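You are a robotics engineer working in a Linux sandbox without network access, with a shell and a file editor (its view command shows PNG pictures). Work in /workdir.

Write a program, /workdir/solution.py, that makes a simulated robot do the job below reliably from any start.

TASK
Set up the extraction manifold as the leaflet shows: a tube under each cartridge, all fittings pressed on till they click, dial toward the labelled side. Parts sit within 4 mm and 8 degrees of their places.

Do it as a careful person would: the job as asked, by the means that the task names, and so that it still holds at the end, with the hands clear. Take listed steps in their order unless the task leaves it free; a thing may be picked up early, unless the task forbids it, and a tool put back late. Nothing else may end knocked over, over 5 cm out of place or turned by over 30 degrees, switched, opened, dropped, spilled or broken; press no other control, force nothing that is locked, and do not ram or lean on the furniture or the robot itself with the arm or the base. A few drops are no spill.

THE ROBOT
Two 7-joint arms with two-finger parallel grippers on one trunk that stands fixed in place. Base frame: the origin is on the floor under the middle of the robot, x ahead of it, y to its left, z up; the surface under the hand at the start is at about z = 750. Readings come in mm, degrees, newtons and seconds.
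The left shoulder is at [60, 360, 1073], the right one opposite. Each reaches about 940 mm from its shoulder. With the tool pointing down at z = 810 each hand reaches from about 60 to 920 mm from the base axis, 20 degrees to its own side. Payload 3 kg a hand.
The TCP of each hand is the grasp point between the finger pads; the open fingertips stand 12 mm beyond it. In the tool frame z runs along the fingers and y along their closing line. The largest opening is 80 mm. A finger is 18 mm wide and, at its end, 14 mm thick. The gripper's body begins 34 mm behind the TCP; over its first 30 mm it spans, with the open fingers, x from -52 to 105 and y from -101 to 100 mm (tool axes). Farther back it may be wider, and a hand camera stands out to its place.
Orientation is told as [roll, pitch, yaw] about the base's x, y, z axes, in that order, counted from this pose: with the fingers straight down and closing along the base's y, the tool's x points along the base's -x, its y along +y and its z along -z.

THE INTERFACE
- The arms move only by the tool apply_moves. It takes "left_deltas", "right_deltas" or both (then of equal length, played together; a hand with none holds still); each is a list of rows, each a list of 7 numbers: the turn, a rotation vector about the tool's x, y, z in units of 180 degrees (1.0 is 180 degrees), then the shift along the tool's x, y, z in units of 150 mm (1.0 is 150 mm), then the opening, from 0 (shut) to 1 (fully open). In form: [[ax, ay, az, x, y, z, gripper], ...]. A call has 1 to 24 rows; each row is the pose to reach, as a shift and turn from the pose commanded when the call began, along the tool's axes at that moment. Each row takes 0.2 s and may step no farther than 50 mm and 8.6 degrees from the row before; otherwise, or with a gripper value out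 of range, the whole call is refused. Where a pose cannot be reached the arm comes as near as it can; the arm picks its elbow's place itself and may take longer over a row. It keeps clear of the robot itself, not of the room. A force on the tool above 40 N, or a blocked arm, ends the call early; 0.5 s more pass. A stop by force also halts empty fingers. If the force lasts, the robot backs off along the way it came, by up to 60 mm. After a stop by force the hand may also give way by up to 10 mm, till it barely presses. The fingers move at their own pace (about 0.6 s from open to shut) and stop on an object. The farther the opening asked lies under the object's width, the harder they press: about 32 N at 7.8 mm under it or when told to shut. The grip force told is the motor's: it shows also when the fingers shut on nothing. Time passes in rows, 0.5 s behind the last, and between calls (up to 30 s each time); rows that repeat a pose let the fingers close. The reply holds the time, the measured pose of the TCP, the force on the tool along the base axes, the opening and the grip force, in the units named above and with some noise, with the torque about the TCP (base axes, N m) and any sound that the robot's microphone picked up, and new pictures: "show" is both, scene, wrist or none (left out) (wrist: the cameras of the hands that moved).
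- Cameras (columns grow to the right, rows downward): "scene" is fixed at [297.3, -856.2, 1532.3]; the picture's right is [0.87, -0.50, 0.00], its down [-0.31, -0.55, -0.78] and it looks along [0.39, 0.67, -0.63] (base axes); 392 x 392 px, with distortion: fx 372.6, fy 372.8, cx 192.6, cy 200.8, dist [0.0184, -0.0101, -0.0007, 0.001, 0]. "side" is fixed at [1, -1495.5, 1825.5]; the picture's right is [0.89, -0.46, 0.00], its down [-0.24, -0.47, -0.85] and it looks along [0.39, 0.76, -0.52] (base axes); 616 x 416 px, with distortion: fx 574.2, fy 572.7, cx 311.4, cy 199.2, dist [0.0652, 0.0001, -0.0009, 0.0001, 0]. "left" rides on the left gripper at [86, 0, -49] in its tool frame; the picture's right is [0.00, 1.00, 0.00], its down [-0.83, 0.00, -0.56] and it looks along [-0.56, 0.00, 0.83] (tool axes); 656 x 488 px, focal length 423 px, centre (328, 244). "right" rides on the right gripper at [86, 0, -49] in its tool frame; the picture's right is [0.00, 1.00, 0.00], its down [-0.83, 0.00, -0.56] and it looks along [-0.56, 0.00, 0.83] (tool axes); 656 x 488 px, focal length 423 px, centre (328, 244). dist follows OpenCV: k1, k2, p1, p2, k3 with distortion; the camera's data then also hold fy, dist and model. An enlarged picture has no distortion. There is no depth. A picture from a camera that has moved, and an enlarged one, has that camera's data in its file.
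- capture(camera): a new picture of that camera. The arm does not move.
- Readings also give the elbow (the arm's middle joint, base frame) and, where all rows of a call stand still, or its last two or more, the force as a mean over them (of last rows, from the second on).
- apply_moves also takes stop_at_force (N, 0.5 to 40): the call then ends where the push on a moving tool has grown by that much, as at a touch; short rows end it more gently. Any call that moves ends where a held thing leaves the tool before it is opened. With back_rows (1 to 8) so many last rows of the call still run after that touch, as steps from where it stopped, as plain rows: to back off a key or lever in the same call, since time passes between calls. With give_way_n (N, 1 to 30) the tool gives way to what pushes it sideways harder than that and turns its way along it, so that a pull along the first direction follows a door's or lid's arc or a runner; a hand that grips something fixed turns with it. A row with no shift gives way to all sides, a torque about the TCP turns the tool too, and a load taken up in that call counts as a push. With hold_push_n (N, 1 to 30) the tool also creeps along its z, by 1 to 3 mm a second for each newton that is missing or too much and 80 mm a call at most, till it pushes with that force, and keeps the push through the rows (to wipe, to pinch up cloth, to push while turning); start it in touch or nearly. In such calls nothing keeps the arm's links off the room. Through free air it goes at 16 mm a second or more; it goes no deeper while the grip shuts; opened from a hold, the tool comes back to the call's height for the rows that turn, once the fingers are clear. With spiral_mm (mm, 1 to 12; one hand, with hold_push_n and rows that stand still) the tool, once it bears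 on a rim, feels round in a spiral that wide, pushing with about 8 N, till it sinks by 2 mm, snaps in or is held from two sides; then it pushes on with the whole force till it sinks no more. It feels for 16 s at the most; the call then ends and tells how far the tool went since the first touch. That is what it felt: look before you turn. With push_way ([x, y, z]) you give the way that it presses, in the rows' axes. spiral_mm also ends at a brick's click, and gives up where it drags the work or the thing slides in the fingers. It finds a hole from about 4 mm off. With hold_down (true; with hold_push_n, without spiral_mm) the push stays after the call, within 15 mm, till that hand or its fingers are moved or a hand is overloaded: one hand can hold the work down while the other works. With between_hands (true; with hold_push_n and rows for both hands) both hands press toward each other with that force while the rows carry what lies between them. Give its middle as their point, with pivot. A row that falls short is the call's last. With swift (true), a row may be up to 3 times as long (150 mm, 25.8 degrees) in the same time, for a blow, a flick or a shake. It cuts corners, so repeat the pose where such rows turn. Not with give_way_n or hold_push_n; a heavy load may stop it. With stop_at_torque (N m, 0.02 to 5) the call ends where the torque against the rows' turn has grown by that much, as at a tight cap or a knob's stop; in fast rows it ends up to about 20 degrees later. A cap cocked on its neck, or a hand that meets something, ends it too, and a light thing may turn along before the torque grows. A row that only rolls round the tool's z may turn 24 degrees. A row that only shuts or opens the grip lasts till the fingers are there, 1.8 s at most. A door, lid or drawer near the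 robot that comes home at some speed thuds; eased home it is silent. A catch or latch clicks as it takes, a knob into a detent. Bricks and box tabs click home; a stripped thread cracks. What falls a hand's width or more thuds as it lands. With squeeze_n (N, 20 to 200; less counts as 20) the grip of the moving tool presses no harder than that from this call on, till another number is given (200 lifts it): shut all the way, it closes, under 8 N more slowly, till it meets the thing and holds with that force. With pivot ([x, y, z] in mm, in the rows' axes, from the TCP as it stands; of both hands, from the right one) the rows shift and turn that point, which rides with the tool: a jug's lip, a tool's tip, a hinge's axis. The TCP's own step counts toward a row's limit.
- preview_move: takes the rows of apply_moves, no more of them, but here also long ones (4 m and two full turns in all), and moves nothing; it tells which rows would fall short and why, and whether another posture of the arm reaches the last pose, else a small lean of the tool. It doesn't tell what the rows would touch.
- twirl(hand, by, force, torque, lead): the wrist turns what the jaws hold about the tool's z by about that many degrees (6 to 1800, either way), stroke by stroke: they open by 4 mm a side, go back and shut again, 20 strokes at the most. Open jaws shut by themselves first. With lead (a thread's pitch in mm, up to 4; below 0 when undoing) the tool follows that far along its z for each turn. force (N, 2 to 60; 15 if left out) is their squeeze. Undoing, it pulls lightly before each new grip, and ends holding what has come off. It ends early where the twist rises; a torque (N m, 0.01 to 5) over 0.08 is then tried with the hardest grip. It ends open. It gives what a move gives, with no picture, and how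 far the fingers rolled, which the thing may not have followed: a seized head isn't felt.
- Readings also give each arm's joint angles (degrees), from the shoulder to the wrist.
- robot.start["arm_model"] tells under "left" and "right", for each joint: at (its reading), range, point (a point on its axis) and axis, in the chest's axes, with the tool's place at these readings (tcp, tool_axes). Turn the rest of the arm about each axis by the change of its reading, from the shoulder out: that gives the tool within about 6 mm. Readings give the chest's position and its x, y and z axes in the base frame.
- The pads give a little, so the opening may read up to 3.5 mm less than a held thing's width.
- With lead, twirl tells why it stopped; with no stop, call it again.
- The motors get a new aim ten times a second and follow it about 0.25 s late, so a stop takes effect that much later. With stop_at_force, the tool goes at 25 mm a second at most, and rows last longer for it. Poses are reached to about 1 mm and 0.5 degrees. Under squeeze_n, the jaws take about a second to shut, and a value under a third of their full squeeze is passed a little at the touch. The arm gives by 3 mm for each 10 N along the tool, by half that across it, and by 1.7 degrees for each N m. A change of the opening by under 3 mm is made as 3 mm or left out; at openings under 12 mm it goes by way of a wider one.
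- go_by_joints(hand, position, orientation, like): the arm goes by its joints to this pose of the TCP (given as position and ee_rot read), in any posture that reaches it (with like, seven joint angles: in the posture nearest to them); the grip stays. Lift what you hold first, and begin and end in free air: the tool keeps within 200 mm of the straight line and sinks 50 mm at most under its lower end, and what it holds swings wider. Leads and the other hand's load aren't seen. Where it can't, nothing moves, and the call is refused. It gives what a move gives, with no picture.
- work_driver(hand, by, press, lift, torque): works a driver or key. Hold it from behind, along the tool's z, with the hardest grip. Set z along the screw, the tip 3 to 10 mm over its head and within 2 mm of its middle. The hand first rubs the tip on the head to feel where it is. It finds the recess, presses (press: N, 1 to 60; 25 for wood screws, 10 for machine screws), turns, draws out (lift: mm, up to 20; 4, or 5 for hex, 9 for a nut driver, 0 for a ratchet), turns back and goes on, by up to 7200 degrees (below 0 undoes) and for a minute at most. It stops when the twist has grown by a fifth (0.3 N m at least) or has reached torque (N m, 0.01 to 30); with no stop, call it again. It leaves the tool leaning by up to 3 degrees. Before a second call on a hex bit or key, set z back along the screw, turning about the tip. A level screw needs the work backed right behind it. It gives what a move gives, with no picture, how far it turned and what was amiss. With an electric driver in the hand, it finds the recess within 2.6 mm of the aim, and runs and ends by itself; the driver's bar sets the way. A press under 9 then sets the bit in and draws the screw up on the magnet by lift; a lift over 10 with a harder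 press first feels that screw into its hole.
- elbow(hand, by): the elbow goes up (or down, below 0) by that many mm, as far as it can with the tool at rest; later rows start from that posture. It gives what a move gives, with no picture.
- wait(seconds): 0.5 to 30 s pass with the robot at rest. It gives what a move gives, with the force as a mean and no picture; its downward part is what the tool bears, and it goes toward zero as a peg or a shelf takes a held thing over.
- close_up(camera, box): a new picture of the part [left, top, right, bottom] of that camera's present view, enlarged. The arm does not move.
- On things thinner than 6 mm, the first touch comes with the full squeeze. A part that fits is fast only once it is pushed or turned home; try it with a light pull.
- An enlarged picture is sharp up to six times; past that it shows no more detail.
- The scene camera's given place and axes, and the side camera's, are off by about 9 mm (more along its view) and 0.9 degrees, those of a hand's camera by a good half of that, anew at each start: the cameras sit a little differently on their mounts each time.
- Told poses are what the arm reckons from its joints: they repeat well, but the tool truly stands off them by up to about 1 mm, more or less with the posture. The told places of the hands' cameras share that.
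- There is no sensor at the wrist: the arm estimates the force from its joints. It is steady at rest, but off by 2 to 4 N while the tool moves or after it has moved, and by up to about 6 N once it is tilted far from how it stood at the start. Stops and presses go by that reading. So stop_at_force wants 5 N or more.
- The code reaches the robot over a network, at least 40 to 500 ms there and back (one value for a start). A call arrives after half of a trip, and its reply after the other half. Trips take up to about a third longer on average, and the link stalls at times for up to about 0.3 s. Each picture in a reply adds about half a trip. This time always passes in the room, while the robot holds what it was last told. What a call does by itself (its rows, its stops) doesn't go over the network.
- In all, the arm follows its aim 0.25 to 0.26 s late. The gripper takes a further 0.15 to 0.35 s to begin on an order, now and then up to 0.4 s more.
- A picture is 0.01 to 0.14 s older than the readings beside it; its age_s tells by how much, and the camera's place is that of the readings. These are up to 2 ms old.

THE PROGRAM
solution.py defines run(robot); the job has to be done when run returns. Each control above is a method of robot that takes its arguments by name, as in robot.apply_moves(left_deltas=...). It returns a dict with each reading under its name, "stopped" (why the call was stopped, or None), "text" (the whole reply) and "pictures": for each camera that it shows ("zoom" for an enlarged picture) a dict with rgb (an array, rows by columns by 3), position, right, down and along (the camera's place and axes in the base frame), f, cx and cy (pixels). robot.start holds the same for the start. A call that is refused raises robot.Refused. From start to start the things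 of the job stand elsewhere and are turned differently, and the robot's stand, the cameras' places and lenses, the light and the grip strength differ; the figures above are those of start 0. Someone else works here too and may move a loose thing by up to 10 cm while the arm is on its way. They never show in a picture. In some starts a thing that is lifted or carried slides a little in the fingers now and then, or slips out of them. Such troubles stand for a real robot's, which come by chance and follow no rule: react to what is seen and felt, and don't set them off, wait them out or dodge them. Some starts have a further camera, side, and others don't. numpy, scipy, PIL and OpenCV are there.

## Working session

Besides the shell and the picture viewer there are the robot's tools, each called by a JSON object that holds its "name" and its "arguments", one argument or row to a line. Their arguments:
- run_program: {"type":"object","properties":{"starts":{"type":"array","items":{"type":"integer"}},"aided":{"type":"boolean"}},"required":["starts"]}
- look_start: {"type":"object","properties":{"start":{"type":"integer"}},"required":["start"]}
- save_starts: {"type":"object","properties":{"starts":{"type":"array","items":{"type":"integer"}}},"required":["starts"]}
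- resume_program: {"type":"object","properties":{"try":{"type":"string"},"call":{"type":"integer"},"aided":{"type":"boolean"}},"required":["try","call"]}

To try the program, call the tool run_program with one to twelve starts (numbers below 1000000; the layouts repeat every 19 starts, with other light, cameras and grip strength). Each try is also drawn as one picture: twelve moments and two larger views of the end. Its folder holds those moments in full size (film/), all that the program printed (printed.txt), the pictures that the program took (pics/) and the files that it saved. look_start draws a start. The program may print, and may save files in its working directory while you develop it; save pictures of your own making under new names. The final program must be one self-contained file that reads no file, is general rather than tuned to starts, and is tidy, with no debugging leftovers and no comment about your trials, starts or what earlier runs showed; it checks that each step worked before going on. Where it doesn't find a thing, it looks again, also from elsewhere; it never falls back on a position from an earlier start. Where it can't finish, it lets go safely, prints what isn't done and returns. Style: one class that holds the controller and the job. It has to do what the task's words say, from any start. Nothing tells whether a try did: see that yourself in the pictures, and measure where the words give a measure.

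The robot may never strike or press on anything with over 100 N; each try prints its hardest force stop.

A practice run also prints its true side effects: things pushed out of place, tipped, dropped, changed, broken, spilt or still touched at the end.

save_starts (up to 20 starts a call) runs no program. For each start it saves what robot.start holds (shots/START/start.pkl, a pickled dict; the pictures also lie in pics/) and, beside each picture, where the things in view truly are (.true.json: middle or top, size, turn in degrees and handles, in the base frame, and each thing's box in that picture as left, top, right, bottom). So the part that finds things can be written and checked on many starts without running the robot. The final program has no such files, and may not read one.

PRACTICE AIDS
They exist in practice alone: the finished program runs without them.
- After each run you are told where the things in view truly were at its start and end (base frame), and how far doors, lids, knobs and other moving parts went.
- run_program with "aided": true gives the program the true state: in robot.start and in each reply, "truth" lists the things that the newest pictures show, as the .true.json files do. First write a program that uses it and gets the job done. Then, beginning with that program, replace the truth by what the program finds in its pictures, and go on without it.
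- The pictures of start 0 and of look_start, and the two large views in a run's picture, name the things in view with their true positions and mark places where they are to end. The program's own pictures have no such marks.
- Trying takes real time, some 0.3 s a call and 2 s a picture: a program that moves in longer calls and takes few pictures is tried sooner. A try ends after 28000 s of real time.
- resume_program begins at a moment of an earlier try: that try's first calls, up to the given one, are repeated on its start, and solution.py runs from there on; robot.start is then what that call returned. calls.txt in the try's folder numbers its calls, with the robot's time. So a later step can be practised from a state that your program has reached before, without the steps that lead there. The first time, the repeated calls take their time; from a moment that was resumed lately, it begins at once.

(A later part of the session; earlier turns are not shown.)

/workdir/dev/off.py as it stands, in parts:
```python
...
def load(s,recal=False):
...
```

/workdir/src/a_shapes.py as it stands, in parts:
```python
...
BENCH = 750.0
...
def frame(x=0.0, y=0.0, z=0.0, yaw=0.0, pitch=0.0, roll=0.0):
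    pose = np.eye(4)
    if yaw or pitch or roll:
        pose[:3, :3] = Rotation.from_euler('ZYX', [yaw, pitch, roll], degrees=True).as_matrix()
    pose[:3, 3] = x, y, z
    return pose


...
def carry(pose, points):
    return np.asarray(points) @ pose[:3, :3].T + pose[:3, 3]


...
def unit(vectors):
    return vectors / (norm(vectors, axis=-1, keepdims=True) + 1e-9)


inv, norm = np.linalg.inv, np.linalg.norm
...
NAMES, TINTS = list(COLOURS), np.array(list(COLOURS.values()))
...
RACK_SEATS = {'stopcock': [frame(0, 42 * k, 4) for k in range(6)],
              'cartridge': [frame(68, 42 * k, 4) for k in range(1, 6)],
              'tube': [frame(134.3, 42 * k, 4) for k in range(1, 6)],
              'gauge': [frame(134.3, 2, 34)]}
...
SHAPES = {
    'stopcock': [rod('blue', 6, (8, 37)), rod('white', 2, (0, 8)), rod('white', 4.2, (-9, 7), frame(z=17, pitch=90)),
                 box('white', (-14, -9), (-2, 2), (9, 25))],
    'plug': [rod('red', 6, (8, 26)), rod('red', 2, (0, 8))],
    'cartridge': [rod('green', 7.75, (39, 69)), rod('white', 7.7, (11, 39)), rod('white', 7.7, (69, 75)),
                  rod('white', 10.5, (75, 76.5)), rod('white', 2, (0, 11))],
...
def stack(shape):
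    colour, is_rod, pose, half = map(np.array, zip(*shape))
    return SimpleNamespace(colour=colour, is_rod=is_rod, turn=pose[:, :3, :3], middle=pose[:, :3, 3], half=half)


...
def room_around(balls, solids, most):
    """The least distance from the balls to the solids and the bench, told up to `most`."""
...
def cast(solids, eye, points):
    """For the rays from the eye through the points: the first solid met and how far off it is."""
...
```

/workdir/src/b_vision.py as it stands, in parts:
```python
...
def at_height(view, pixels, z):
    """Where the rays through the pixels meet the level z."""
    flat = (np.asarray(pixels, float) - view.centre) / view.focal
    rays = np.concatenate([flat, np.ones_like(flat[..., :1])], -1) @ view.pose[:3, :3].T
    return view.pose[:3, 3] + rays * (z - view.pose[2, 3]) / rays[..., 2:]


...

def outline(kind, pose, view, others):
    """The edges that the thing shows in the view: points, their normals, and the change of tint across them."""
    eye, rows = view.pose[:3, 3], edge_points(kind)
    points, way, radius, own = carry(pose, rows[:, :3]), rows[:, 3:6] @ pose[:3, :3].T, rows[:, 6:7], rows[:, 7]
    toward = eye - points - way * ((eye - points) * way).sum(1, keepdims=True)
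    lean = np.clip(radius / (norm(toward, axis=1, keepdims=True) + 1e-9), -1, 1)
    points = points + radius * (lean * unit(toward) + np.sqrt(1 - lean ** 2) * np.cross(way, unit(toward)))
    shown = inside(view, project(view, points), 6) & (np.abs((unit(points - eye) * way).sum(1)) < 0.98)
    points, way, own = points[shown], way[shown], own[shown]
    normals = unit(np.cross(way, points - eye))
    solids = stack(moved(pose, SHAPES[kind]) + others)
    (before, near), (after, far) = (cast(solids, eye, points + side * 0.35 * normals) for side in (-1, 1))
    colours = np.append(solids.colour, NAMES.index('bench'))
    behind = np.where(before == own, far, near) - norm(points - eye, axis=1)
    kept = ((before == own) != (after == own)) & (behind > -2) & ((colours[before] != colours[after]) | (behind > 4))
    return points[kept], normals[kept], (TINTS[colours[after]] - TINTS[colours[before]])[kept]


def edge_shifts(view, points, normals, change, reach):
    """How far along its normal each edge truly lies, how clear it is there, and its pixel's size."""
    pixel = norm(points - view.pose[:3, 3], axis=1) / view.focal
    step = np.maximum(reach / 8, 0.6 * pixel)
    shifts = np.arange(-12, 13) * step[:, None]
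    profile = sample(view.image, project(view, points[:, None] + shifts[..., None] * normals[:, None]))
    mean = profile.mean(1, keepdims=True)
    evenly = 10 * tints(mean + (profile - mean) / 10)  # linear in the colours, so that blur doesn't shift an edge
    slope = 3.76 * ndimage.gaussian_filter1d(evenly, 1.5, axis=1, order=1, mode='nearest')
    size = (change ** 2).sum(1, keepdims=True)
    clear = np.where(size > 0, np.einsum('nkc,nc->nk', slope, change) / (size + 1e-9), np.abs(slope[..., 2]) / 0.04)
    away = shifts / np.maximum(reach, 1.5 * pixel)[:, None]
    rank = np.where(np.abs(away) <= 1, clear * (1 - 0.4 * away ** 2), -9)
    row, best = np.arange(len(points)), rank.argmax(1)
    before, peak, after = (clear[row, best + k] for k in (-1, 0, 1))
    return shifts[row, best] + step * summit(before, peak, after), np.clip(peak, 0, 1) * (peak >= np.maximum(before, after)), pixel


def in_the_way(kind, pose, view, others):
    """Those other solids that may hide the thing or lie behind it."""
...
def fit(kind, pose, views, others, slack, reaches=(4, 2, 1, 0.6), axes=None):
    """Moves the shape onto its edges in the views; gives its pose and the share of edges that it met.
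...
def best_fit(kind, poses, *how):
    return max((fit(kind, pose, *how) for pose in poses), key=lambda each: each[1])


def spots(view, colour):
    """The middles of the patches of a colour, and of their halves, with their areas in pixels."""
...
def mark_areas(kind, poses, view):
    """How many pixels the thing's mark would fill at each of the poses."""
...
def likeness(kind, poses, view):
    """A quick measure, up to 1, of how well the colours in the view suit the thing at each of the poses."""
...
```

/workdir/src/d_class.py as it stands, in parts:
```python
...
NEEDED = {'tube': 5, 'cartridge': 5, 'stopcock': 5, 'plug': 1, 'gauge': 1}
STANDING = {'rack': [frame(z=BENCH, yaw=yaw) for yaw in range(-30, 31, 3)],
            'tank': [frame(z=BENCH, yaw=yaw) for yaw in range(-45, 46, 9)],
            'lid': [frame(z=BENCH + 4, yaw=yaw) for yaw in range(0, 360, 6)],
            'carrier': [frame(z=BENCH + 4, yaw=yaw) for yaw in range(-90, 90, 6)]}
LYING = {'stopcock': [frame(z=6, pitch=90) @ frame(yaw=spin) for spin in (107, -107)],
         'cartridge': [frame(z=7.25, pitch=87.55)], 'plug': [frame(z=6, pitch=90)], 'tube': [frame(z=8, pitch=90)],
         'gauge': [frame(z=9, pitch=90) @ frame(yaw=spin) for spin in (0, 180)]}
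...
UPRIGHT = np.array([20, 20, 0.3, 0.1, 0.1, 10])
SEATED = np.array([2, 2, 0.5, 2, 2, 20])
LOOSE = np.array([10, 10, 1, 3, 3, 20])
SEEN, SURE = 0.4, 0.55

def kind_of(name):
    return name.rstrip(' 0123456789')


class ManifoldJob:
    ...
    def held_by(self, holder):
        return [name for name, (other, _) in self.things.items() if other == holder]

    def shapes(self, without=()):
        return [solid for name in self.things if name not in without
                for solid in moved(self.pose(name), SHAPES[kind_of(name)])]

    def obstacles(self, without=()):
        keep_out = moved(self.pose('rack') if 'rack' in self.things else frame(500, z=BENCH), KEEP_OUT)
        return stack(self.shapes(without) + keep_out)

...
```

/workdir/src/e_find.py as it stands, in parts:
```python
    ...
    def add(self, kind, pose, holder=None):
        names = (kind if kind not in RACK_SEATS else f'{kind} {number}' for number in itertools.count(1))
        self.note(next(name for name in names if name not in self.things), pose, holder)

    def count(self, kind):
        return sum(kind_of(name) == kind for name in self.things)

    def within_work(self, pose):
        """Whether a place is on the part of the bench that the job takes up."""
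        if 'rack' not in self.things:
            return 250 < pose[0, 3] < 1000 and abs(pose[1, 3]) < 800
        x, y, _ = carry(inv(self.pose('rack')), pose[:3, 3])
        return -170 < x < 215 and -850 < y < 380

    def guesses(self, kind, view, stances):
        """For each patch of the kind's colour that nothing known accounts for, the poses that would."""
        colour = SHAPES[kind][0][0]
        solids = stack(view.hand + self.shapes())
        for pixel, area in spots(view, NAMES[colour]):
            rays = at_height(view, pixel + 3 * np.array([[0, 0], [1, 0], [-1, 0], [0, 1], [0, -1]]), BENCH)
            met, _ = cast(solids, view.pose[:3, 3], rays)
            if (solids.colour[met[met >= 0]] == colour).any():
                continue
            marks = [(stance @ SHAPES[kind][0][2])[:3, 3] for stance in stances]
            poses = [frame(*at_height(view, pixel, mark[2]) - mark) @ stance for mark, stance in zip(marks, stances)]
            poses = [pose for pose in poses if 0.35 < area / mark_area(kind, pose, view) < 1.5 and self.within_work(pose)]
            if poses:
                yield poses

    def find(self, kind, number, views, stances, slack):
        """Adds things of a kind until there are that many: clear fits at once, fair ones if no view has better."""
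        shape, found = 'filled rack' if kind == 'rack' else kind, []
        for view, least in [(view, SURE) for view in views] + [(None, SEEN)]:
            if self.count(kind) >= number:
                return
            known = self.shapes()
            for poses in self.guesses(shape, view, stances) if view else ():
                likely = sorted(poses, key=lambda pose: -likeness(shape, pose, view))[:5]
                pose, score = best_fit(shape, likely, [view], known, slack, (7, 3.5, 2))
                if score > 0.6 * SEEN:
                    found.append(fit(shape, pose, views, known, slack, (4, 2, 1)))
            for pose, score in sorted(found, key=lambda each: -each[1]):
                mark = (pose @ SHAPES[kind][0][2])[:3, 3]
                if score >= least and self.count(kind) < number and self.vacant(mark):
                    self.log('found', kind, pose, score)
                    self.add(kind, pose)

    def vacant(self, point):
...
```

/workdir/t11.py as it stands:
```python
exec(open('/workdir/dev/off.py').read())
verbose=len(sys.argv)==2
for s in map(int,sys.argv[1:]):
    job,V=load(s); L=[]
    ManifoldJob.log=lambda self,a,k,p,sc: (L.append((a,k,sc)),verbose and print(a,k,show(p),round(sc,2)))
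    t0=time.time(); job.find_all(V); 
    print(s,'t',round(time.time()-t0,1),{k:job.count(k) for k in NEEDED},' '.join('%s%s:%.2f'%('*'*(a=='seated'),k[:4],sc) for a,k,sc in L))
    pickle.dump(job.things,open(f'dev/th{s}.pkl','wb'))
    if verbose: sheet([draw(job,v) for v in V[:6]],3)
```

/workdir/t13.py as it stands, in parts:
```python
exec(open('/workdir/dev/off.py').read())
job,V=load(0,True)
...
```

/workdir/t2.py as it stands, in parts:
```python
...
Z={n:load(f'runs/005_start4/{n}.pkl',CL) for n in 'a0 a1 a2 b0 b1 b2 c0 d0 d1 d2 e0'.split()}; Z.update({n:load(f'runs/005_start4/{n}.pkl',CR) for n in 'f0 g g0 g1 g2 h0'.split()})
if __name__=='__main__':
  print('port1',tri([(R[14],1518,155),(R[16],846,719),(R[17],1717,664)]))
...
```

View /workdir/v.png

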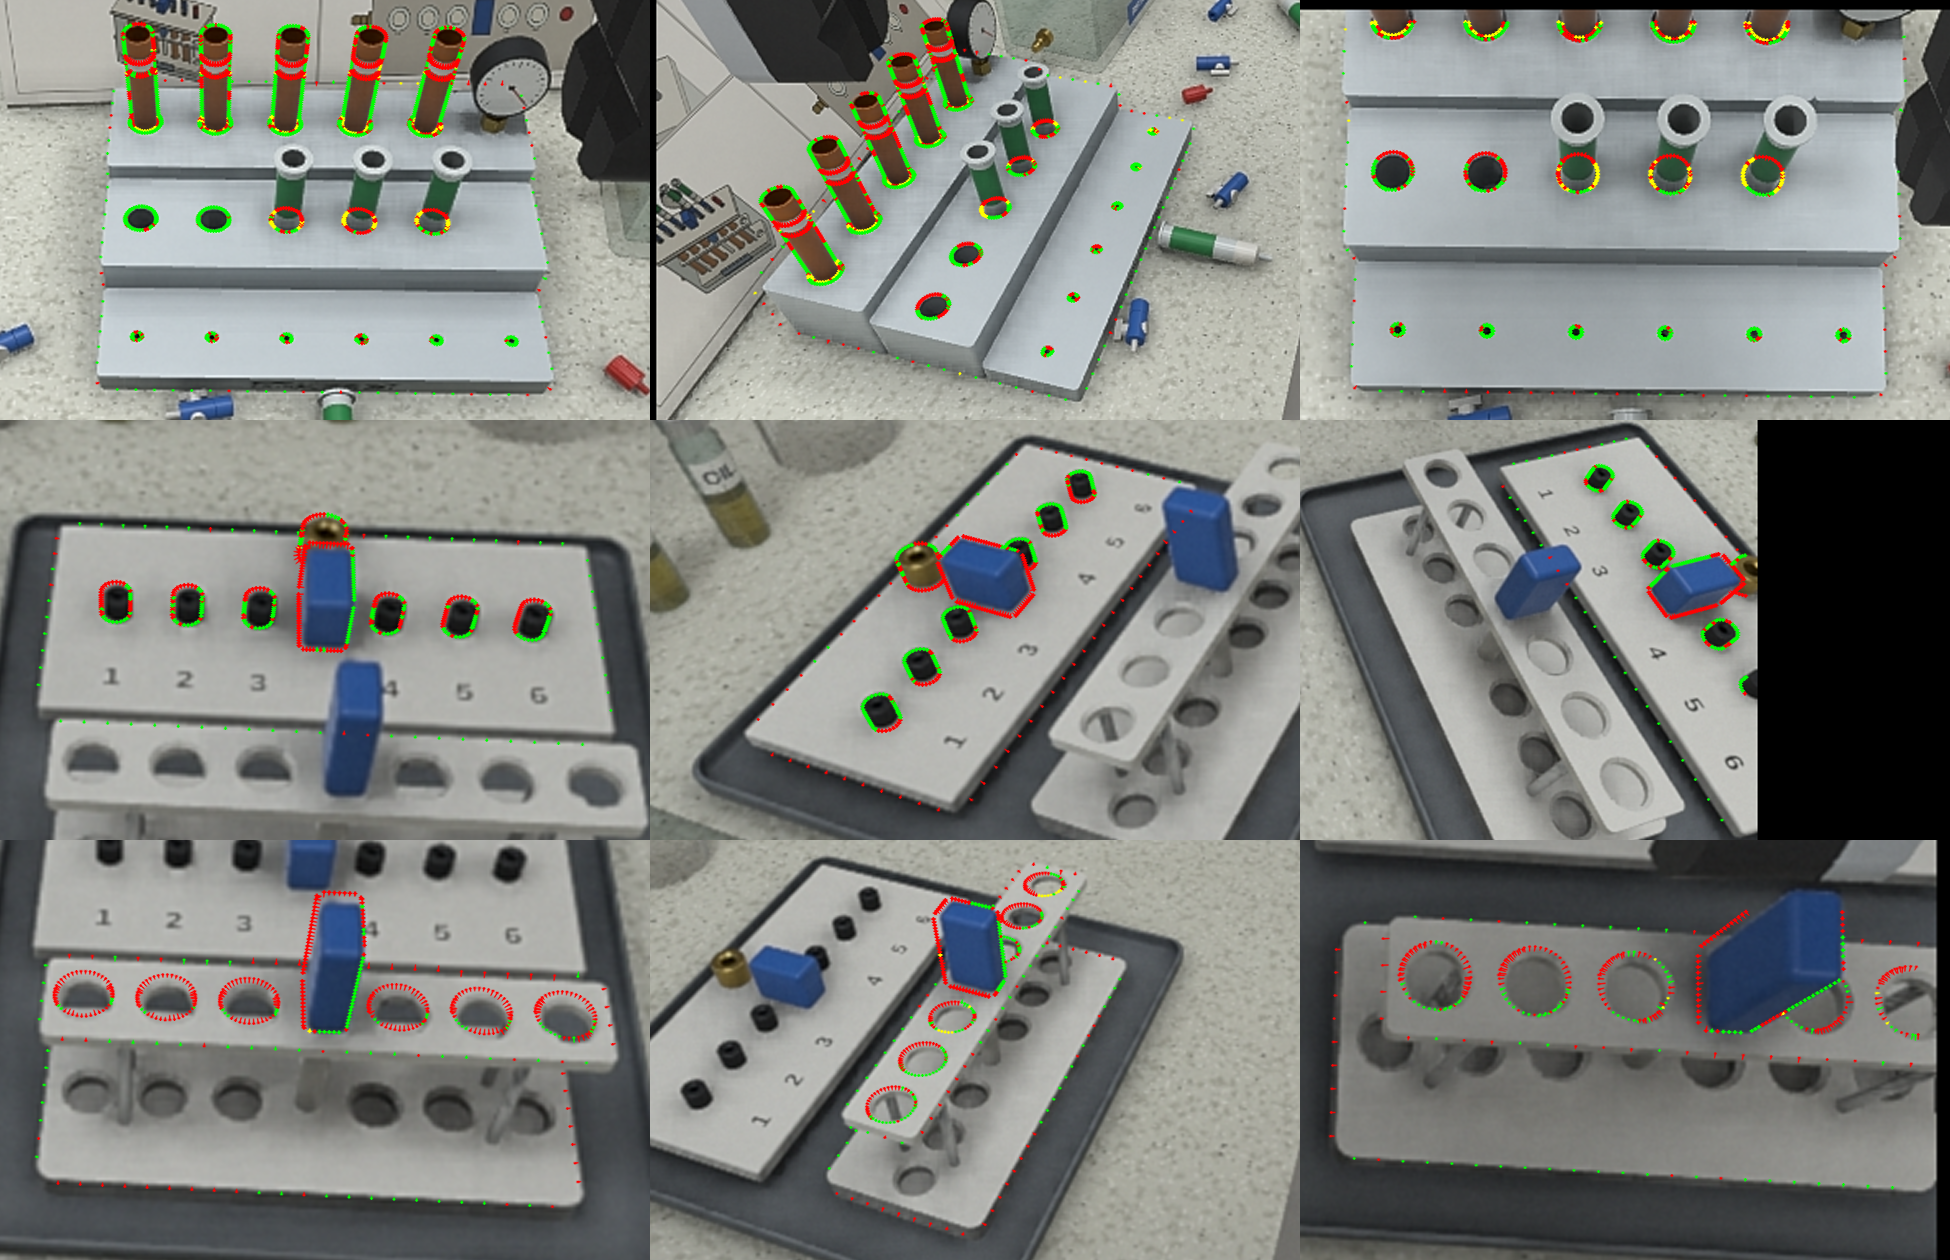

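```bash
cd /workdir && python3 - <<'EOF'
p='src/e_find.py'; s=open(p).read()
a=s.index('    def within_work'); 
s=s[:a]+'''    def within_work(self, pose):
        """Whether a place is on the part of the bench that the job takes up."""
        if 'rack' not in self.things:
            return 250 < pose[0, 3] < 1000 and abs(pose[1, 3]) < 800
        x, y, _ = carry(inv(self.pose('rack')), pose[:3, 3])
        return -170 < x < 215 and -850 < y < 380

    def accounted_for(self, view, pixel, colour):
        """Whether a known thing, or the hand, shows that colour there."""
        solids = stack(view.hand + self.shapes())
        rays = at_height(view, pixel + 3 * np.array([[0, 0], [1, 0], [-1, 0], [0, 1], [0, -1]]), BENCH)
        met, _ = cast(solids, view.pose[:3, 3], rays)
        return (solids.colour[met[met >= 0]] == colour).any()

    def guesses(self, kind, views, stances):
        """Patches of the kind's colour, the likeliest first, each with the poses that would explain it."""
        marks, guesses = (stances @ SHAPES[kind][0][2])[:, :3, 3], []
        for view in views:
            for pixel, area in spots(view, NAMES[SHAPES[kind][0][0]]):
                poses = stances.copy()
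                poses[:, :3, 3] += at_height(view, pixel, marks[:, 2:]) - marks
                share = area / mark_areas(kind, poses, view)
                alike = likeness(kind, poses, view) * (share > 0.35) * (share < 1.5)
                if alike.max() > 0.3 and self.within_work(poses[alike.argmax()]):
                    guesses.append((alike.max(), view, pixel, poses[np.argsort(-alike)[:4]]))
        return [guess[1:] for guess in sorted(guesses, key=lambda guess: -guess[0])]

    def find(self, kind, number, views, stances, slack):
        """Adds things of a kind until there are that many: clear fits at once, fair ones if none is better."""
        def take(pose, score, least):
            mark = np.append((pose @ SHAPES[kind][0][2])[:3, 3], 0)
            if score >= least and self.count(kind) < number and room_around(mark[None], self.obstacles(), 3) >= 3:
                self.log('found', kind, pose, score)
                self.add(kind, pose)

        shape, fits = 'filled rack' if kind == 'rack' else kind, []
        for view, pixel, poses in self.guesses(shape, views, np.array(stances)) if self.count(kind) < number else ():
            if self.count(kind) < number and not self.accounted_for(view, pixel, SHAPES[shape][0][0]):
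                pose, score = best_fit(shape, poses, [view], self.shapes(), slack, (7, 3.5, 2))
                if score > 0.7 * SEEN:
                    fits.append(fit(shape, pose, views, self.shapes(), slack, (5, 3, 2)))
                    take(*fits[-1], SURE)
        for pose, score in sorted(fits, key=lambda each: -each[1]):
            take(pose, score, SEEN)

    def find_all(self, views):
        """Finds what is not yet known, and takes what lies loose as unknown."""
        for name in self.held_by(None) + self.held_by('rack'):
            if kind_of(name) in RACK_SEATS:
                del self.things[name]
        for kind, stances in STANDING.items():
            self.find(kind, 1, views, stances, UPRIGHT)
        for kind, seats in RACK_SEATS.items():
            for seat in seats if 'rack' in self.things else ():
                spins = range(0, 360, 45) if kind == 'stopcock' else (0,)
                poses = np.array([self.pose('rack') @ seat @ frame(yaw=spin) for spin in spins])
                if max(likeness(kind, poses, view).max() for view in views) > 0.3:
                    pose, score = best_fit(kind, poses, views, self.shapes(), SEATED, (3, 2))
                    self.log('seated', kind, pose, score)
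                    if score >= SEEN:
                        self.add(kind, pose, 'rack')
        for kind, number in NEEDED.items():
            stances = [frame(z=BENCH, yaw=yaw) @ stance for yaw in range(0, 360, 15) for stance in LYING[kind]]
            self.find(kind, number, views, stances, LOOSE)
'''
open(p,'w').write(s)
EOF
sed -i 's/pickle.dump(job.things/pickle.dump(job.things/; s/job,V=load(s); L=\[\]/job,V=load(s,"RECAL" in os.environ); L=[]/' t11.py
(RECAL=1 python3 t11.py 0 1 2 3 4 5 > o1.txt &  RECAL=1 python3 t11.py 6 7 8 9 10 11 > o2.txt; wait); cat o1.txt o2.txt
```

```text
0 t 17.6 {'tube': 0, 'cartridge': 5, 'stopcock': 5, 'plug': 1, 'gauge': 0} rack:0.47 tank:0.47 lid:0.48 *stop:0.01 *stop:0.01 *stop:0.01 *stop:0.01 *stop:0.01 *stop:0.01 *cart:0.57 *cart:0.59 *cart:0.60 *cart:0.01 *cart:0.02 *tube:0.39 *tube:0.33 *tube:0.32 *tube:0.33 *tube:0.36 cart:0.59 cart:0.55 stop:0.57 stop:0.57 stop:0.57 stop:0.52 stop:0.51 plug:0.57
1 t 15.9 {'tube': 4, 'cartridge': 5, 'stopcock': 5, 'plug': 1, 'gauge': 1} rack:0.48 tank:0.61 lid:0.53 *stop:0.03 *stop:0.01 *stop:0.01 *stop:0.01 *stop:0.01 *stop:0.03 *cart:0.56 *cart:0.59 *cart:0.65 *cart:0.02 *cart:0.02 *tube:0.31 *tube:0.45 *tube:0.43 *tube:0.49 *tube:0.46 *gaug:0.47 cart:0.64 cart:0.65 stop:0.59 stop:0.59 stop:0.57 stop:0.56 stop:0.52 plug:0.67
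2 t 13.4 {'tube': 0, 'cartridge': 2, 'stopcock': 5, 'plug': 1, 'gauge': 0} tank:0.45 lid:0.59 cart:0.58 cart:0.54 stop:0.59 stop:0.58 stop:0.55 stop:0.51 stop:0.49 plug:0.66
3 t 20.5 {'tube': 0, 'cartridge': 2, 'stopcock': 5, 'plug': 1, 'gauge': 0} lid:0.53 cart:0.61 cart:0.53 stop:0.53 stop:0.51 stop:0.47 stop:0.47 stop:0.43 plug:0.54
4 t 17.2 {'tube': 0, 'cartridge': 2, 'stopcock': 5, 'plug': 1, 'gauge': 0} tank:0.52 lid:0.62 cart:0.57 cart:0.57 stop:0.63 stop:0.55 stop:0.52 stop:0.52 stop:0.50 plug:0.55
5 t 12.0 {'tube': 0, 'cartridge': 2, 'stopcock': 5, 'plug': 1, 'gauge': 0} lid:0.61 carr:0.41 cart:0.64 cart:0.72 stop:0.64 stop:0.65 stop:0.63 stop:0.66 stop:0.59 plug:0.67
6 t 6.3 {'tube': 2, 'cartridge': 5, 'stopcock': 5, 'plug': 1, 'gauge': 1} rack:0.43 lid:0.62 carr:0.41 *stop:0.01 *stop:0.01 *stop:0.01 *stop:0.01 *stop:0.01 *stop:0.02 *cart:0.56 *cart:0.56 *cart:0.62 *cart:0.02 *cart:0.02 *tube:0.35 *tube:0.37 *tube:0.40 *tube:0.42 *tube:0.37 *gaug:0.53 cart:0.64 cart:0.55 stop:0.59 stop:0.57 stop:0.59 stop:0.62 stop:0.63 plug:0.55
7 t 11.5 {'tube': 2, 'cartridge': 5, 'stopcock': 5, 'plug': 1, 'gauge': 1} rack:0.43 tank:0.53 lid:0.58 *stop:0.02 *stop:0.01 *stop:0.01 *stop:0.01 *stop:0.02 *stop:0.01 *cart:0.53 *cart:0.54 *cart:0.51 *cart:0.02 *cart:0.02 *tube:0.37 *tube:0.38 *tube:0.45 *tube:0.40 *tube:0.42 *gaug:0.43 cart:0.60 cart:0.61 stop:0.55 stop:0.56 stop:0.56 stop:0.55 stop:0.53 plug:0.55
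8 t 18.7 {'tube': 0, 'cartridge': 1, 'stopcock': 5, 'plug': 1, 'gauge': 0} tank:0.64 cart:0.57 stop:0.57 stop:0.57 stop:0.50 stop:0.49 stop:0.45 plug:0.66
9 t 9.8 {'tube': 2, 'cartridge': 5, 'stopcock': 5, 'plug': 1, 'gauge': 1} rack:0.49 lid:0.57 *stop:0.02 *stop:0.01 *stop:0.01 *stop:0.01 *stop:0.01 *stop:0.01 *cart:0.56 *cart:0.57 *cart:0.60 *cart:0.04 *cart:0.03 *tube:0.38 *tube:0.34 *tube:0.39 *tube:0.42 *tube:0.44 *gaug:0.51 cart:0.60 cart:0.66 stop:0.56 stop:0.57 stop:0.56 stop:0.57 stop:0.53 plug:0.62
10 t 11.0 {'tube': 3, 'cartridge': 5, 'stopcock': 5, 'plug': 1, 'gauge': 1} rack:0.46 tank:0.57 lid:0.65 *stop:0.03 *stop:0.02 *stop:0.02 *stop:0.02 *stop:0.03 *stop:0.02 *cart:0.53 *cart:0.52 *cart:0.56 *cart:0.04 *cart:0.05 *tube:0.34 *tube:0.38 *tube:0.43 *tube:0.40 *tube:0.44 *gaug:0.50 cart:0.62 cart:0.52 stop:0.60 stop:0.61 stop:0.59 stop:0.61 stop:0.54 plug:0.62
11 t 7.6 {'tube': 0, 'cartridge': 2, 'stopcock': 5, 'plug': 1, 'gauge': 0} tank:0.53 lid:0.59 cart:0.59 cart:0.56 stop:0.62 stop:0.58 stop:0.56 stop:0.62 stop:0.55 plug:0.63
```

```bash
cd /workdir && sed -i 's/SEEN, SURE = 0.4, 0.55/SEEN, SURE = 0.27, 0.42/' src/d_class.py && sed -i "s/for a,k,sc in L))/for a,k,sc in L if sc>0.1))/" t11.py && (python3 t11.py 0 1 2 3 4 5 > o1.txt &  python3 t11.py 6 7 8 9 10 11 > o2.txt; wait); cat o1.txt o2.txt | sed "s/{.*}//"
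```

```text
0 t 12.3  rack:0.46 tank:0.47 lid:0.48 carr:0.32 *cart:0.57 *cart:0.60 *cart:0.61 *tube:0.39 *tube:0.34 *tube:0.33 *tube:0.34 *tube:0.35 cart:0.53 cart:0.59 stop:0.55 stop:0.57 stop:0.51 stop:0.57 stop:0.51 plug:0.57 gaug:0.29
1 t 8.4  rack:0.48 tank:0.61 lid:0.51 carr:0.32 *cart:0.56 *cart:0.59 *cart:0.65 *tube:0.31 *tube:0.45 *tube:0.43 *tube:0.49 *tube:0.46 *gaug:0.48 cart:0.64 cart:0.65 stop:0.45 stop:0.59 stop:0.50 stop:0.57 stop:0.52 plug:0.67
2 t 13.7  rack:0.37 tank:0.45 lid:0.59 carr:0.39 *cart:0.51 *cart:0.53 *tube:0.45 *tube:0.47 *tube:0.45 *tube:0.44 *gaug:0.16 cart:0.58 cart:0.54 stop:0.53 stop:0.59 stop:0.43 stop:0.58 plug:0.51 gaug:0.29
3 t 10.8  rack:0.36 tank:0.35 lid:0.53 carr:0.29 *cart:0.51 *cart:0.52 *cart:0.49 *tube:0.29 *tube:0.27 *tube:0.28 *tube:0.26 *tube:0.26 *gaug:0.46 cart:0.61 cart:0.53 stop:0.47 stop:0.45 stop:0.44 stop:0.53 stop:0.43 plug:0.52
4 t 9.4  rack:0.38 tank:0.52 lid:0.62 carr:0.37 *cart:0.49 *cart:0.50 *cart:0.55 *tube:0.28 *tube:0.29 *tube:0.35 *tube:0.30 *tube:0.36 *gaug:0.49 cart:0.58 cart:0.54 stop:0.63 stop:0.47 stop:0.54 stop:0.48 stop:0.51 plug:0.47
5 t 9.9  lid:0.61 carr:0.41 cart:0.64 cart:0.72 stop:0.64 stop:0.65 stop:0.63 stop:0.66 stop:0.59 plug:0.67
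6 t 10.9  rack:0.43 lid:0.62 carr:0.41 *cart:0.56 *cart:0.56 *cart:0.62 *tube:0.35 *tube:0.36 *tube:0.42 *tube:0.42 *tube:0.37 *gaug:0.55 cart:0.64 cart:0.55 stop:0.59 stop:0.57 stop:0.59 stop:0.62 stop:0.63 plug:0.55
7 t 7.4  rack:0.43 tank:0.52 lid:0.58 carr:0.32 *cart:0.53 *cart:0.54 *cart:0.51 *tube:0.37 *tube:0.38 *tube:0.46 *tube:0.40 *tube:0.42 *gaug:0.45 cart:0.50 cart:0.60 stop:0.53 stop:0.52 stop:0.53 stop:0.54 stop:0.54 plug:0.46
8 t 11.7  rack:0.39 tank:0.64 lid:0.57 *cart:0.50 *cart:0.53 *cart:0.52 *tube:0.31 *tube:0.34 *tube:0.29 *tube:0.20 *tube:0.22 *gaug:0.44 cart:0.54 cart:0.52 stop:0.57 stop:0.57 stop:0.45 stop:0.48 stop:0.44 plug:0.66
9 t 6.1  rack:0.49 lid:0.57 *cart:0.56 *cart:0.56 *cart:0.60 *tube:0.39 *tube:0.36 *tube:0.42 *tube:0.42 *tube:0.45 *gaug:0.53 cart:0.61 cart:0.65 stop:0.47 stop:0.53 stop:0.57 stop:0.54 stop:0.57 plug:0.62
10 t 7.2  rack:0.46 tank:0.57 lid:0.65 carr:0.36 *cart:0.53 *cart:0.52 *cart:0.56 *tube:0.34 *tube:0.41 *tube:0.43 *tube:0.40 *tube:0.44 *gaug:0.51 cart:0.62 cart:0.51 stop:0.60 stop:0.61 stop:0.59 stop:0.61 stop:0.54 plug:0.62
11 t 10.5  tank:0.53 lid:0.59 carr:0.36 cart:0.59 cart:0.56 stop:0.62 stop:0.58 stop:0.48 stop:0.62 stop:0.47 plug:0.63
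```

```bash
cd /workdir && cat > t14.py <<'EOF'
exec(open('/workdir/dev/off.py').read())
import inspect
src=open('/workdir/src/b_vision.py').read()
a=src.index('def outline'); b=src.index('def edge_shifts')
exec(src[a:b].replace('def outline','def outline2').replace("[kept]\n","[kept], own[kept].astype(int)\n"))
def collect(kind,insts,reach=2.5):
    "insts: (pose, views, others, slack)"
    sh=SHAPES[kind]; n=len(sh)*6; H=np.zeros((n,n)); g=np.zeros(n); cnt=np.zeros(n)
    for pose,views,others,slack in insts:
        pose,sc=fit(kind,pose,views,others,slack,(3,2,2))
        A=[];B=[];r=[];w=[]
        for v in views:
            P,N,ch,own=outline2(kind,pose,v,in_the_way(kind,pose,v,v.hand+others))
            if not len(P): continue
            s,cl,px=edge_shifts(v,P,N,ch,reach)
            for p,nn,o,si,c,pp,k in zip(P,N,own,s,cl,px,ch):
                if c<0.2: continue
                _,isrod,pl,half=sh[o]; T=pose@pl; q=carry(inv(T),p); m=nn@T[:3,:3]; row=np.zeros(n)
                if isrod:
                    row[o*6]=m[:2]@unit(q[:2]); row[o*6+1:o*6+3]=m[:2]
                else:
                    for ax in (0,1):
                        if abs(q[ax])>half[ax]-0.05: row[o*6+2*ax+(q[ax]>0)]=m[ax]
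                if abs(q[2])>half[2]-0.05: row[o*6+4+(q[2]>0)]=m[2]
                A.append(row); B.append(np.r_[nn,np.radians(np.cross(p-pose[:3,3],nn))]); r.append(si); w.append((1 if k.any() else .3)*min(c/.4,1)**2/(.12+.5*pp)**2/(1+(si/1.5)**2))
        if not A: continue
        A,B,r,w=map(np.array,(A,B,r,w)); w=w*min(1,200/len(w))
        Hb=B.T*w@B+np.diag(1/slack**2); C=A.T*w@B
        H+=A.T*w@A-C@inv(Hb)@C.T; g+=A.T*w@r-C@inv(Hb)@(B.T*w@r); cnt+=(np.abs(A)>0.3).sum(0)
    d=np.linalg.solve(H+np.eye(n)*4,g)
    print('==',kind,len(insts))
    for o,(c,isrod,pl,half) in enumerate(sh):
        if NAMES[c]=='glass': continue
        e=d[o*6:o*6+6]; k=cnt[o*6:o*6+6]
        lab=['r','cx','cy','','z0','z1'] if isrod else ['x0','x1','y0','y1','z0','z1']
        print('  %-6s'%NAMES[c],np.round(pl[:3,3],1).tolist(),np.round(half,1).tolist(),' '.join('%s%+.1f'%(l,x) for l,x,kk in zip(lab,e,k) if l and kk>20))
if __name__=='__main__':
    I={}
    for s in (0,1,2,3,4,6,7,9,10):
        job,V=load(s); job.things=pickle.load(open(f'dev/th{s}.pkl','rb'))
        for nme,(h,_) in job.things.items():
            k=kind_of(nme)
            if k=='gauge' and h is None: continue
            I.setdefault(k,[]).append((job.pose(nme),V,job.shapes([nme]),UPRIGHT if k in STANDING else SEATED if h else LOOSE))
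    for k in sys.argv[1:]: collect(k,I[k][:24])
EOF
(python3 t14.py rack tank lid carrier > o1.txt &  python3 t14.py tube cartridge stopcock plug gauge > o2.txt; wait); cat o1.txt o2.txt
```

```text
== rack 9
  grey   [3.0, 105.8, 6.6] [30.0, 125.2, 6.6] x0+0.3 y0+0.2 y1-0.1 z0-0.3 z1+0.1
  grey   [65.5, 105.8, 16.8] [32.5, 125.2, 16.8] x0+0.1 y0+0.2 y1-0.1 z0-0.2 z1-0.0
  grey   [134.0, 105.8, 22.0] [36.0, 125.2, 22.0] x0+0.2 x1+0.0 y0+0.1 y1-0.1 z0-0.2 z1-0.0
  dark   [0.0, 0.0, 12.7] [2.8, 2.8, 0.5] r-0.3 cx+0.1 cy+0.1 z0+0.2 z1-0.2
  dark   [0.0, 42.0, 12.7] [2.8, 2.8, 0.5] r-0.3 cx+0.1 cy+0.1 z0+0.3 z1-0.1
  dark   [0.0, 84.0, 12.7] [2.8, 2.8, 0.5] r-0.3 cx+0.1 cy+0.1 z0+0.3 z1-0.1
  dark   [0.0, 126.0, 12.7] [2.8, 2.8, 0.5] r-0.3 cx+0.0 cy+0.1 z0+0.3 z1-0.1
  dark   [0.0, 168.0, 12.7] [2.8, 2.8, 0.5] r-0.4 cx+0.0 cy-0.1 z0+0.3 z1-0.1
  dark   [0.0, 210.0, 12.7] [2.8, 2.8, 0.5] r-0.3 cx+0.0 cy-0.1 z0+0.2 z1-0.2
  dark   [68.0, 42.0, 33.0] [9.0, 9.0, 0.5] r+0.2 cx+0.2 cy+0.0 z0+0.3 z1+0.1
  dark   [68.0, 84.0, 33.0] [9.0, 9.0, 0.5] r+0.2 cx+0.2 cy-0.0 z0+0.3 z1+0.2
  dark   [68.0, 126.0, 33.0] [9.0, 9.0, 0.5] r-0.1 cx-0.0 cy-0.1 z0+0.2 z1-0.1
  dark   [68.0, 168.0, 33.0] [9.0, 9.0, 0.5] r-0.7 cx-0.0 cy-0.0 z0+0.2 z1-0.4
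  dark   [68.0, 210.0, 33.0] [9.0, 9.0, 0.5] r-0.7 cx-0.1 cy-0.1 z0+0.2 z1-0.4
  dark   [134.3, 42.0, 43.5] [9.5, 9.5, 0.5] r-0.0 cx-0.2 cy-0.0 z0+0.2 z1-0.2
  dark   [134.3, 84.0, 43.5] [9.5, 9.5, 0.5] r+0.0 cx-0.2 cy-0.0 z0+0.2 z1-0.1
  dark   [134.3, 126.0, 43.5] [9.5, 9.5, 0.5] r+0.0 cx-0.2 cy-0.0 z0+0.2 z1-0.1
  dark   [134.3, 168.0, 43.5] [9.5, 9.5, 0.5] r-0.0 cx-0.2 cy-0.0 z0+0.2 z1-0.1
  dark   [134.3, 210.0, 43.5] [9.5, 9.5, 0.5] r-0.0 cx-0.3 cy-0.1 z0+0.2 z1-0.1
== tank 7
  blue   [-47.6, 0.0, 21.0] [0.1, 40.0, 9.0] x0+0.1 x1-0.0 y0+0.1 y1-0.0 z0-0.4 z1+0.0
  brass  [0.0, 107.8, 30.0] [6.8, 6.8, 3.2] r-0.2 cx+0.0 cy+0.4 z0+0.4 z1+0.1
  brass  [0.0, 119.0, 30.0] [3.7, 3.7, 8.0] r+0.0 cx-0.1 cy+0.2 z1-0.5
== lid 9
  blue   [0.0, 0.0, 30.0] [16.0, 9.0, 12.0] x0+0.8 x1-1.0 y0+0.8 y1-0.7 z0+1.0 z1-0.6
  white  [0.0, 0.0, 13.5] [50.0, 108.0, 4.5] x0+0.2 x1+0.0 y0+0.3 y1-0.3 z0+0.7 z1-0.3
  white  [0.0, 0.0, 4.5] [41.0, 98.0, 4.5] z0+0.2
  brass  [37.0, 0.0, 24.5] [8.8, 8.8, 6.5] r-0.3 cx-0.1 cy+0.0 z0+0.3 z1-0.1
  dark   [0.0, 81.0, 23.0] [5.8, 5.8, 5.0] r-0.1 cx+0.0 cy-0.1 z0+0.5 z1-0.7
  dark   [0.0, 53.0, 23.0] [5.8, 5.8, 5.0] r-0.1 cx+0.0 cy-0.0 z0+0.5 z1-0.6
  dark   [0.0, 25.0, 23.0] [5.8, 5.8, 5.0] r-0.1 cx-0.0 cy-0.0 z0+0.5 z1-0.4
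  dark   [0.0, -25.0, 23.0] [5.8, 5.8, 5.0] r-0.1 cx-0.1 cy+0.1 z0+0.5 z1-0.5
  dark   [0.0, -53.0, 23.0] [5.8, 5.8, 5.0] r-0.1 cx-0.1 cy+0.0 z0+0.6 z1-0.5
  dark   [0.0, -81.0, 23.0] [5.8, 5.8, 5.0] r-0.2 cx-0.0 cy-0.0 z0+0.5 z1-0.6
== carrier 8
  blue   [0.0, 0.0, 82.5] [12.0, 7.0, 19.5] x0+0.7 x1-0.8 y0+0.7 y1-0.8 z0+0.9 z1-0.6
  white  [0.0, 0.0, 61.0] [17.0, 95.0, 2.0] x0+0.3 x1+0.0 y0+0.0 y1-0.2 z0+0.8 z1+0.1
  white  [0.0, 0.0, 8.0] [39.5, 97.0, 3.0] x0+0.1 x1+0.1 y0+0.1 y1-0.3 z0+1.6 z1+0.2
  grey   [0.0, 81.0, 62.5] [10.0, 10.0, 0.5] r-0.6 cx-0.1 cy+0.1 z0+0.1 z1-0.4
  grey   [0.0, 53.0, 62.5] [10.0, 10.0, 0.5] r-0.6 cx-0.2 cy+0.2 z0+0.2 z1-0.3
  grey   [0.0, 25.0, 62.5] [10.0, 10.0, 0.5] r-0.3 cx-0.1 cy-0.1 z0+0.3 z1+0.0
  grey   [0.0, -25.0, 62.5] [10.0, 10.0, 0.5] r-0.4 cx+0.0 cy-0.2 z0+0.1 z1-0.4
  grey   [0.0, -53.0, 62.5] [10.0, 10.0, 0.5] r-0.5 cx-0.0 cy+0.2 z0+0.1 z1-0.1
  grey   [0.0, -81.0, 62.5] [10.0, 10.0, 0.5] r-0.7 cx-0.1 cy+0.3 z0+0.1 z1-0.3
== tube 24
  amber  [0.0, 0.0, 42.0] [8.0, 8.0, 37.0] r-0.6 cx-0.1 cy+0.1 z1+0.8
  white  [0.0, 0.0, 83.0] [8.0, 8.0, 4.0] r-0.2 cx+0.0 cy+0.1 z0+1.1 z1+1.5
  amber  [0.0, 0.0, 93.5] [8.0, 8.0, 6.5] r-0.5 cx+0.1 cy+0.1 z0+1.1 z1-1.0
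  amber  [0.0, 0.0, 2.5] [5.0, 5.0, 2.5] 
== cartridge 24
  green  [0.0, 0.0, 54.0] [7.8, 7.8, 15.0] r-0.3 cx-0.2 cy+0.0 z0+0.1 z1-0.4
  white  [0.0, 0.0, 25.0] [7.7, 7.7, 14.0] r-0.2 cx-0.2 cy+0.0 z0-0.3 z1+0.1
  white  [0.0, 0.0, 72.0] [7.7, 7.7, 3.0] r-0.1 cx-0.0 cy-0.0 z0-0.4
  white  [0.0, 0.0, 75.8] [10.5, 10.5, 0.8] r+0.0 cx+0.1 cy-0.0 z0+0.5 z1-0.3
  white  [0.0, 0.0, 5.5] [2.0, 2.0, 5.5] r-0.6 cx-0.1 cy-0.0 z0-0.0
== stopcock 24
  blue   [0.0, 0.0, 22.5] [6.0, 6.0, 14.5] r-0.3 cx+0.1 cy-0.1 z0+0.2 z1-0.3
  white  [0.0, 0.0, 4.0] [2.0, 2.0, 4.0] r-0.4 cx+0.2 cy-0.3 z0+0.1 z1+0.2
  white  [-1.0, 0.0, 17.0] [4.2, 4.2, 8.0] r-0.0 cx+0.0 cy+0.2 z0+0.1 z1-0.6
  white  [-11.5, 0.0, 17.0] [2.5, 2.0, 8.0] x0+0.5 x1-0.0 y0-0.2 y1-0.2 z0+0.2 z1-0.3
== plug 9
  red    [0.0, 0.0, 17.0] [6.0, 6.0, 9.0] r-0.1 cx-0.0 cy-0.0 z0+0.2 z1-0.6
  red    [0.0, 0.0, 4.0] [2.0, 2.0, 4.0] r-0.0 cx-0.0 cy+0.0 z0+0.5
== gauge 7
  dark   [0.0, 0.0, 45.0] [21.0, 21.0, 9.0] r-0.3 cx+0.3 cy+0.1 z0-0.0 z1-0.8
  white  [-8.6, 0.0, 45.0] [18.5, 18.5, 0.5] r+0.5 cx+0.1 cy+0.1 z0+0.3
  brass  [0.0, 0.0, 13.8] [7.0, 7.0, 3.8] r-0.1 cx+0.3 cy-0.2 z0+0.4 z1-0.1
  brass  [0.0, 0.0, 21.2] [4.5, 4.5, 3.8] 
  brass  [0.0, 0.0, 5.0] [4.0, 4.0, 5.0] 
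```

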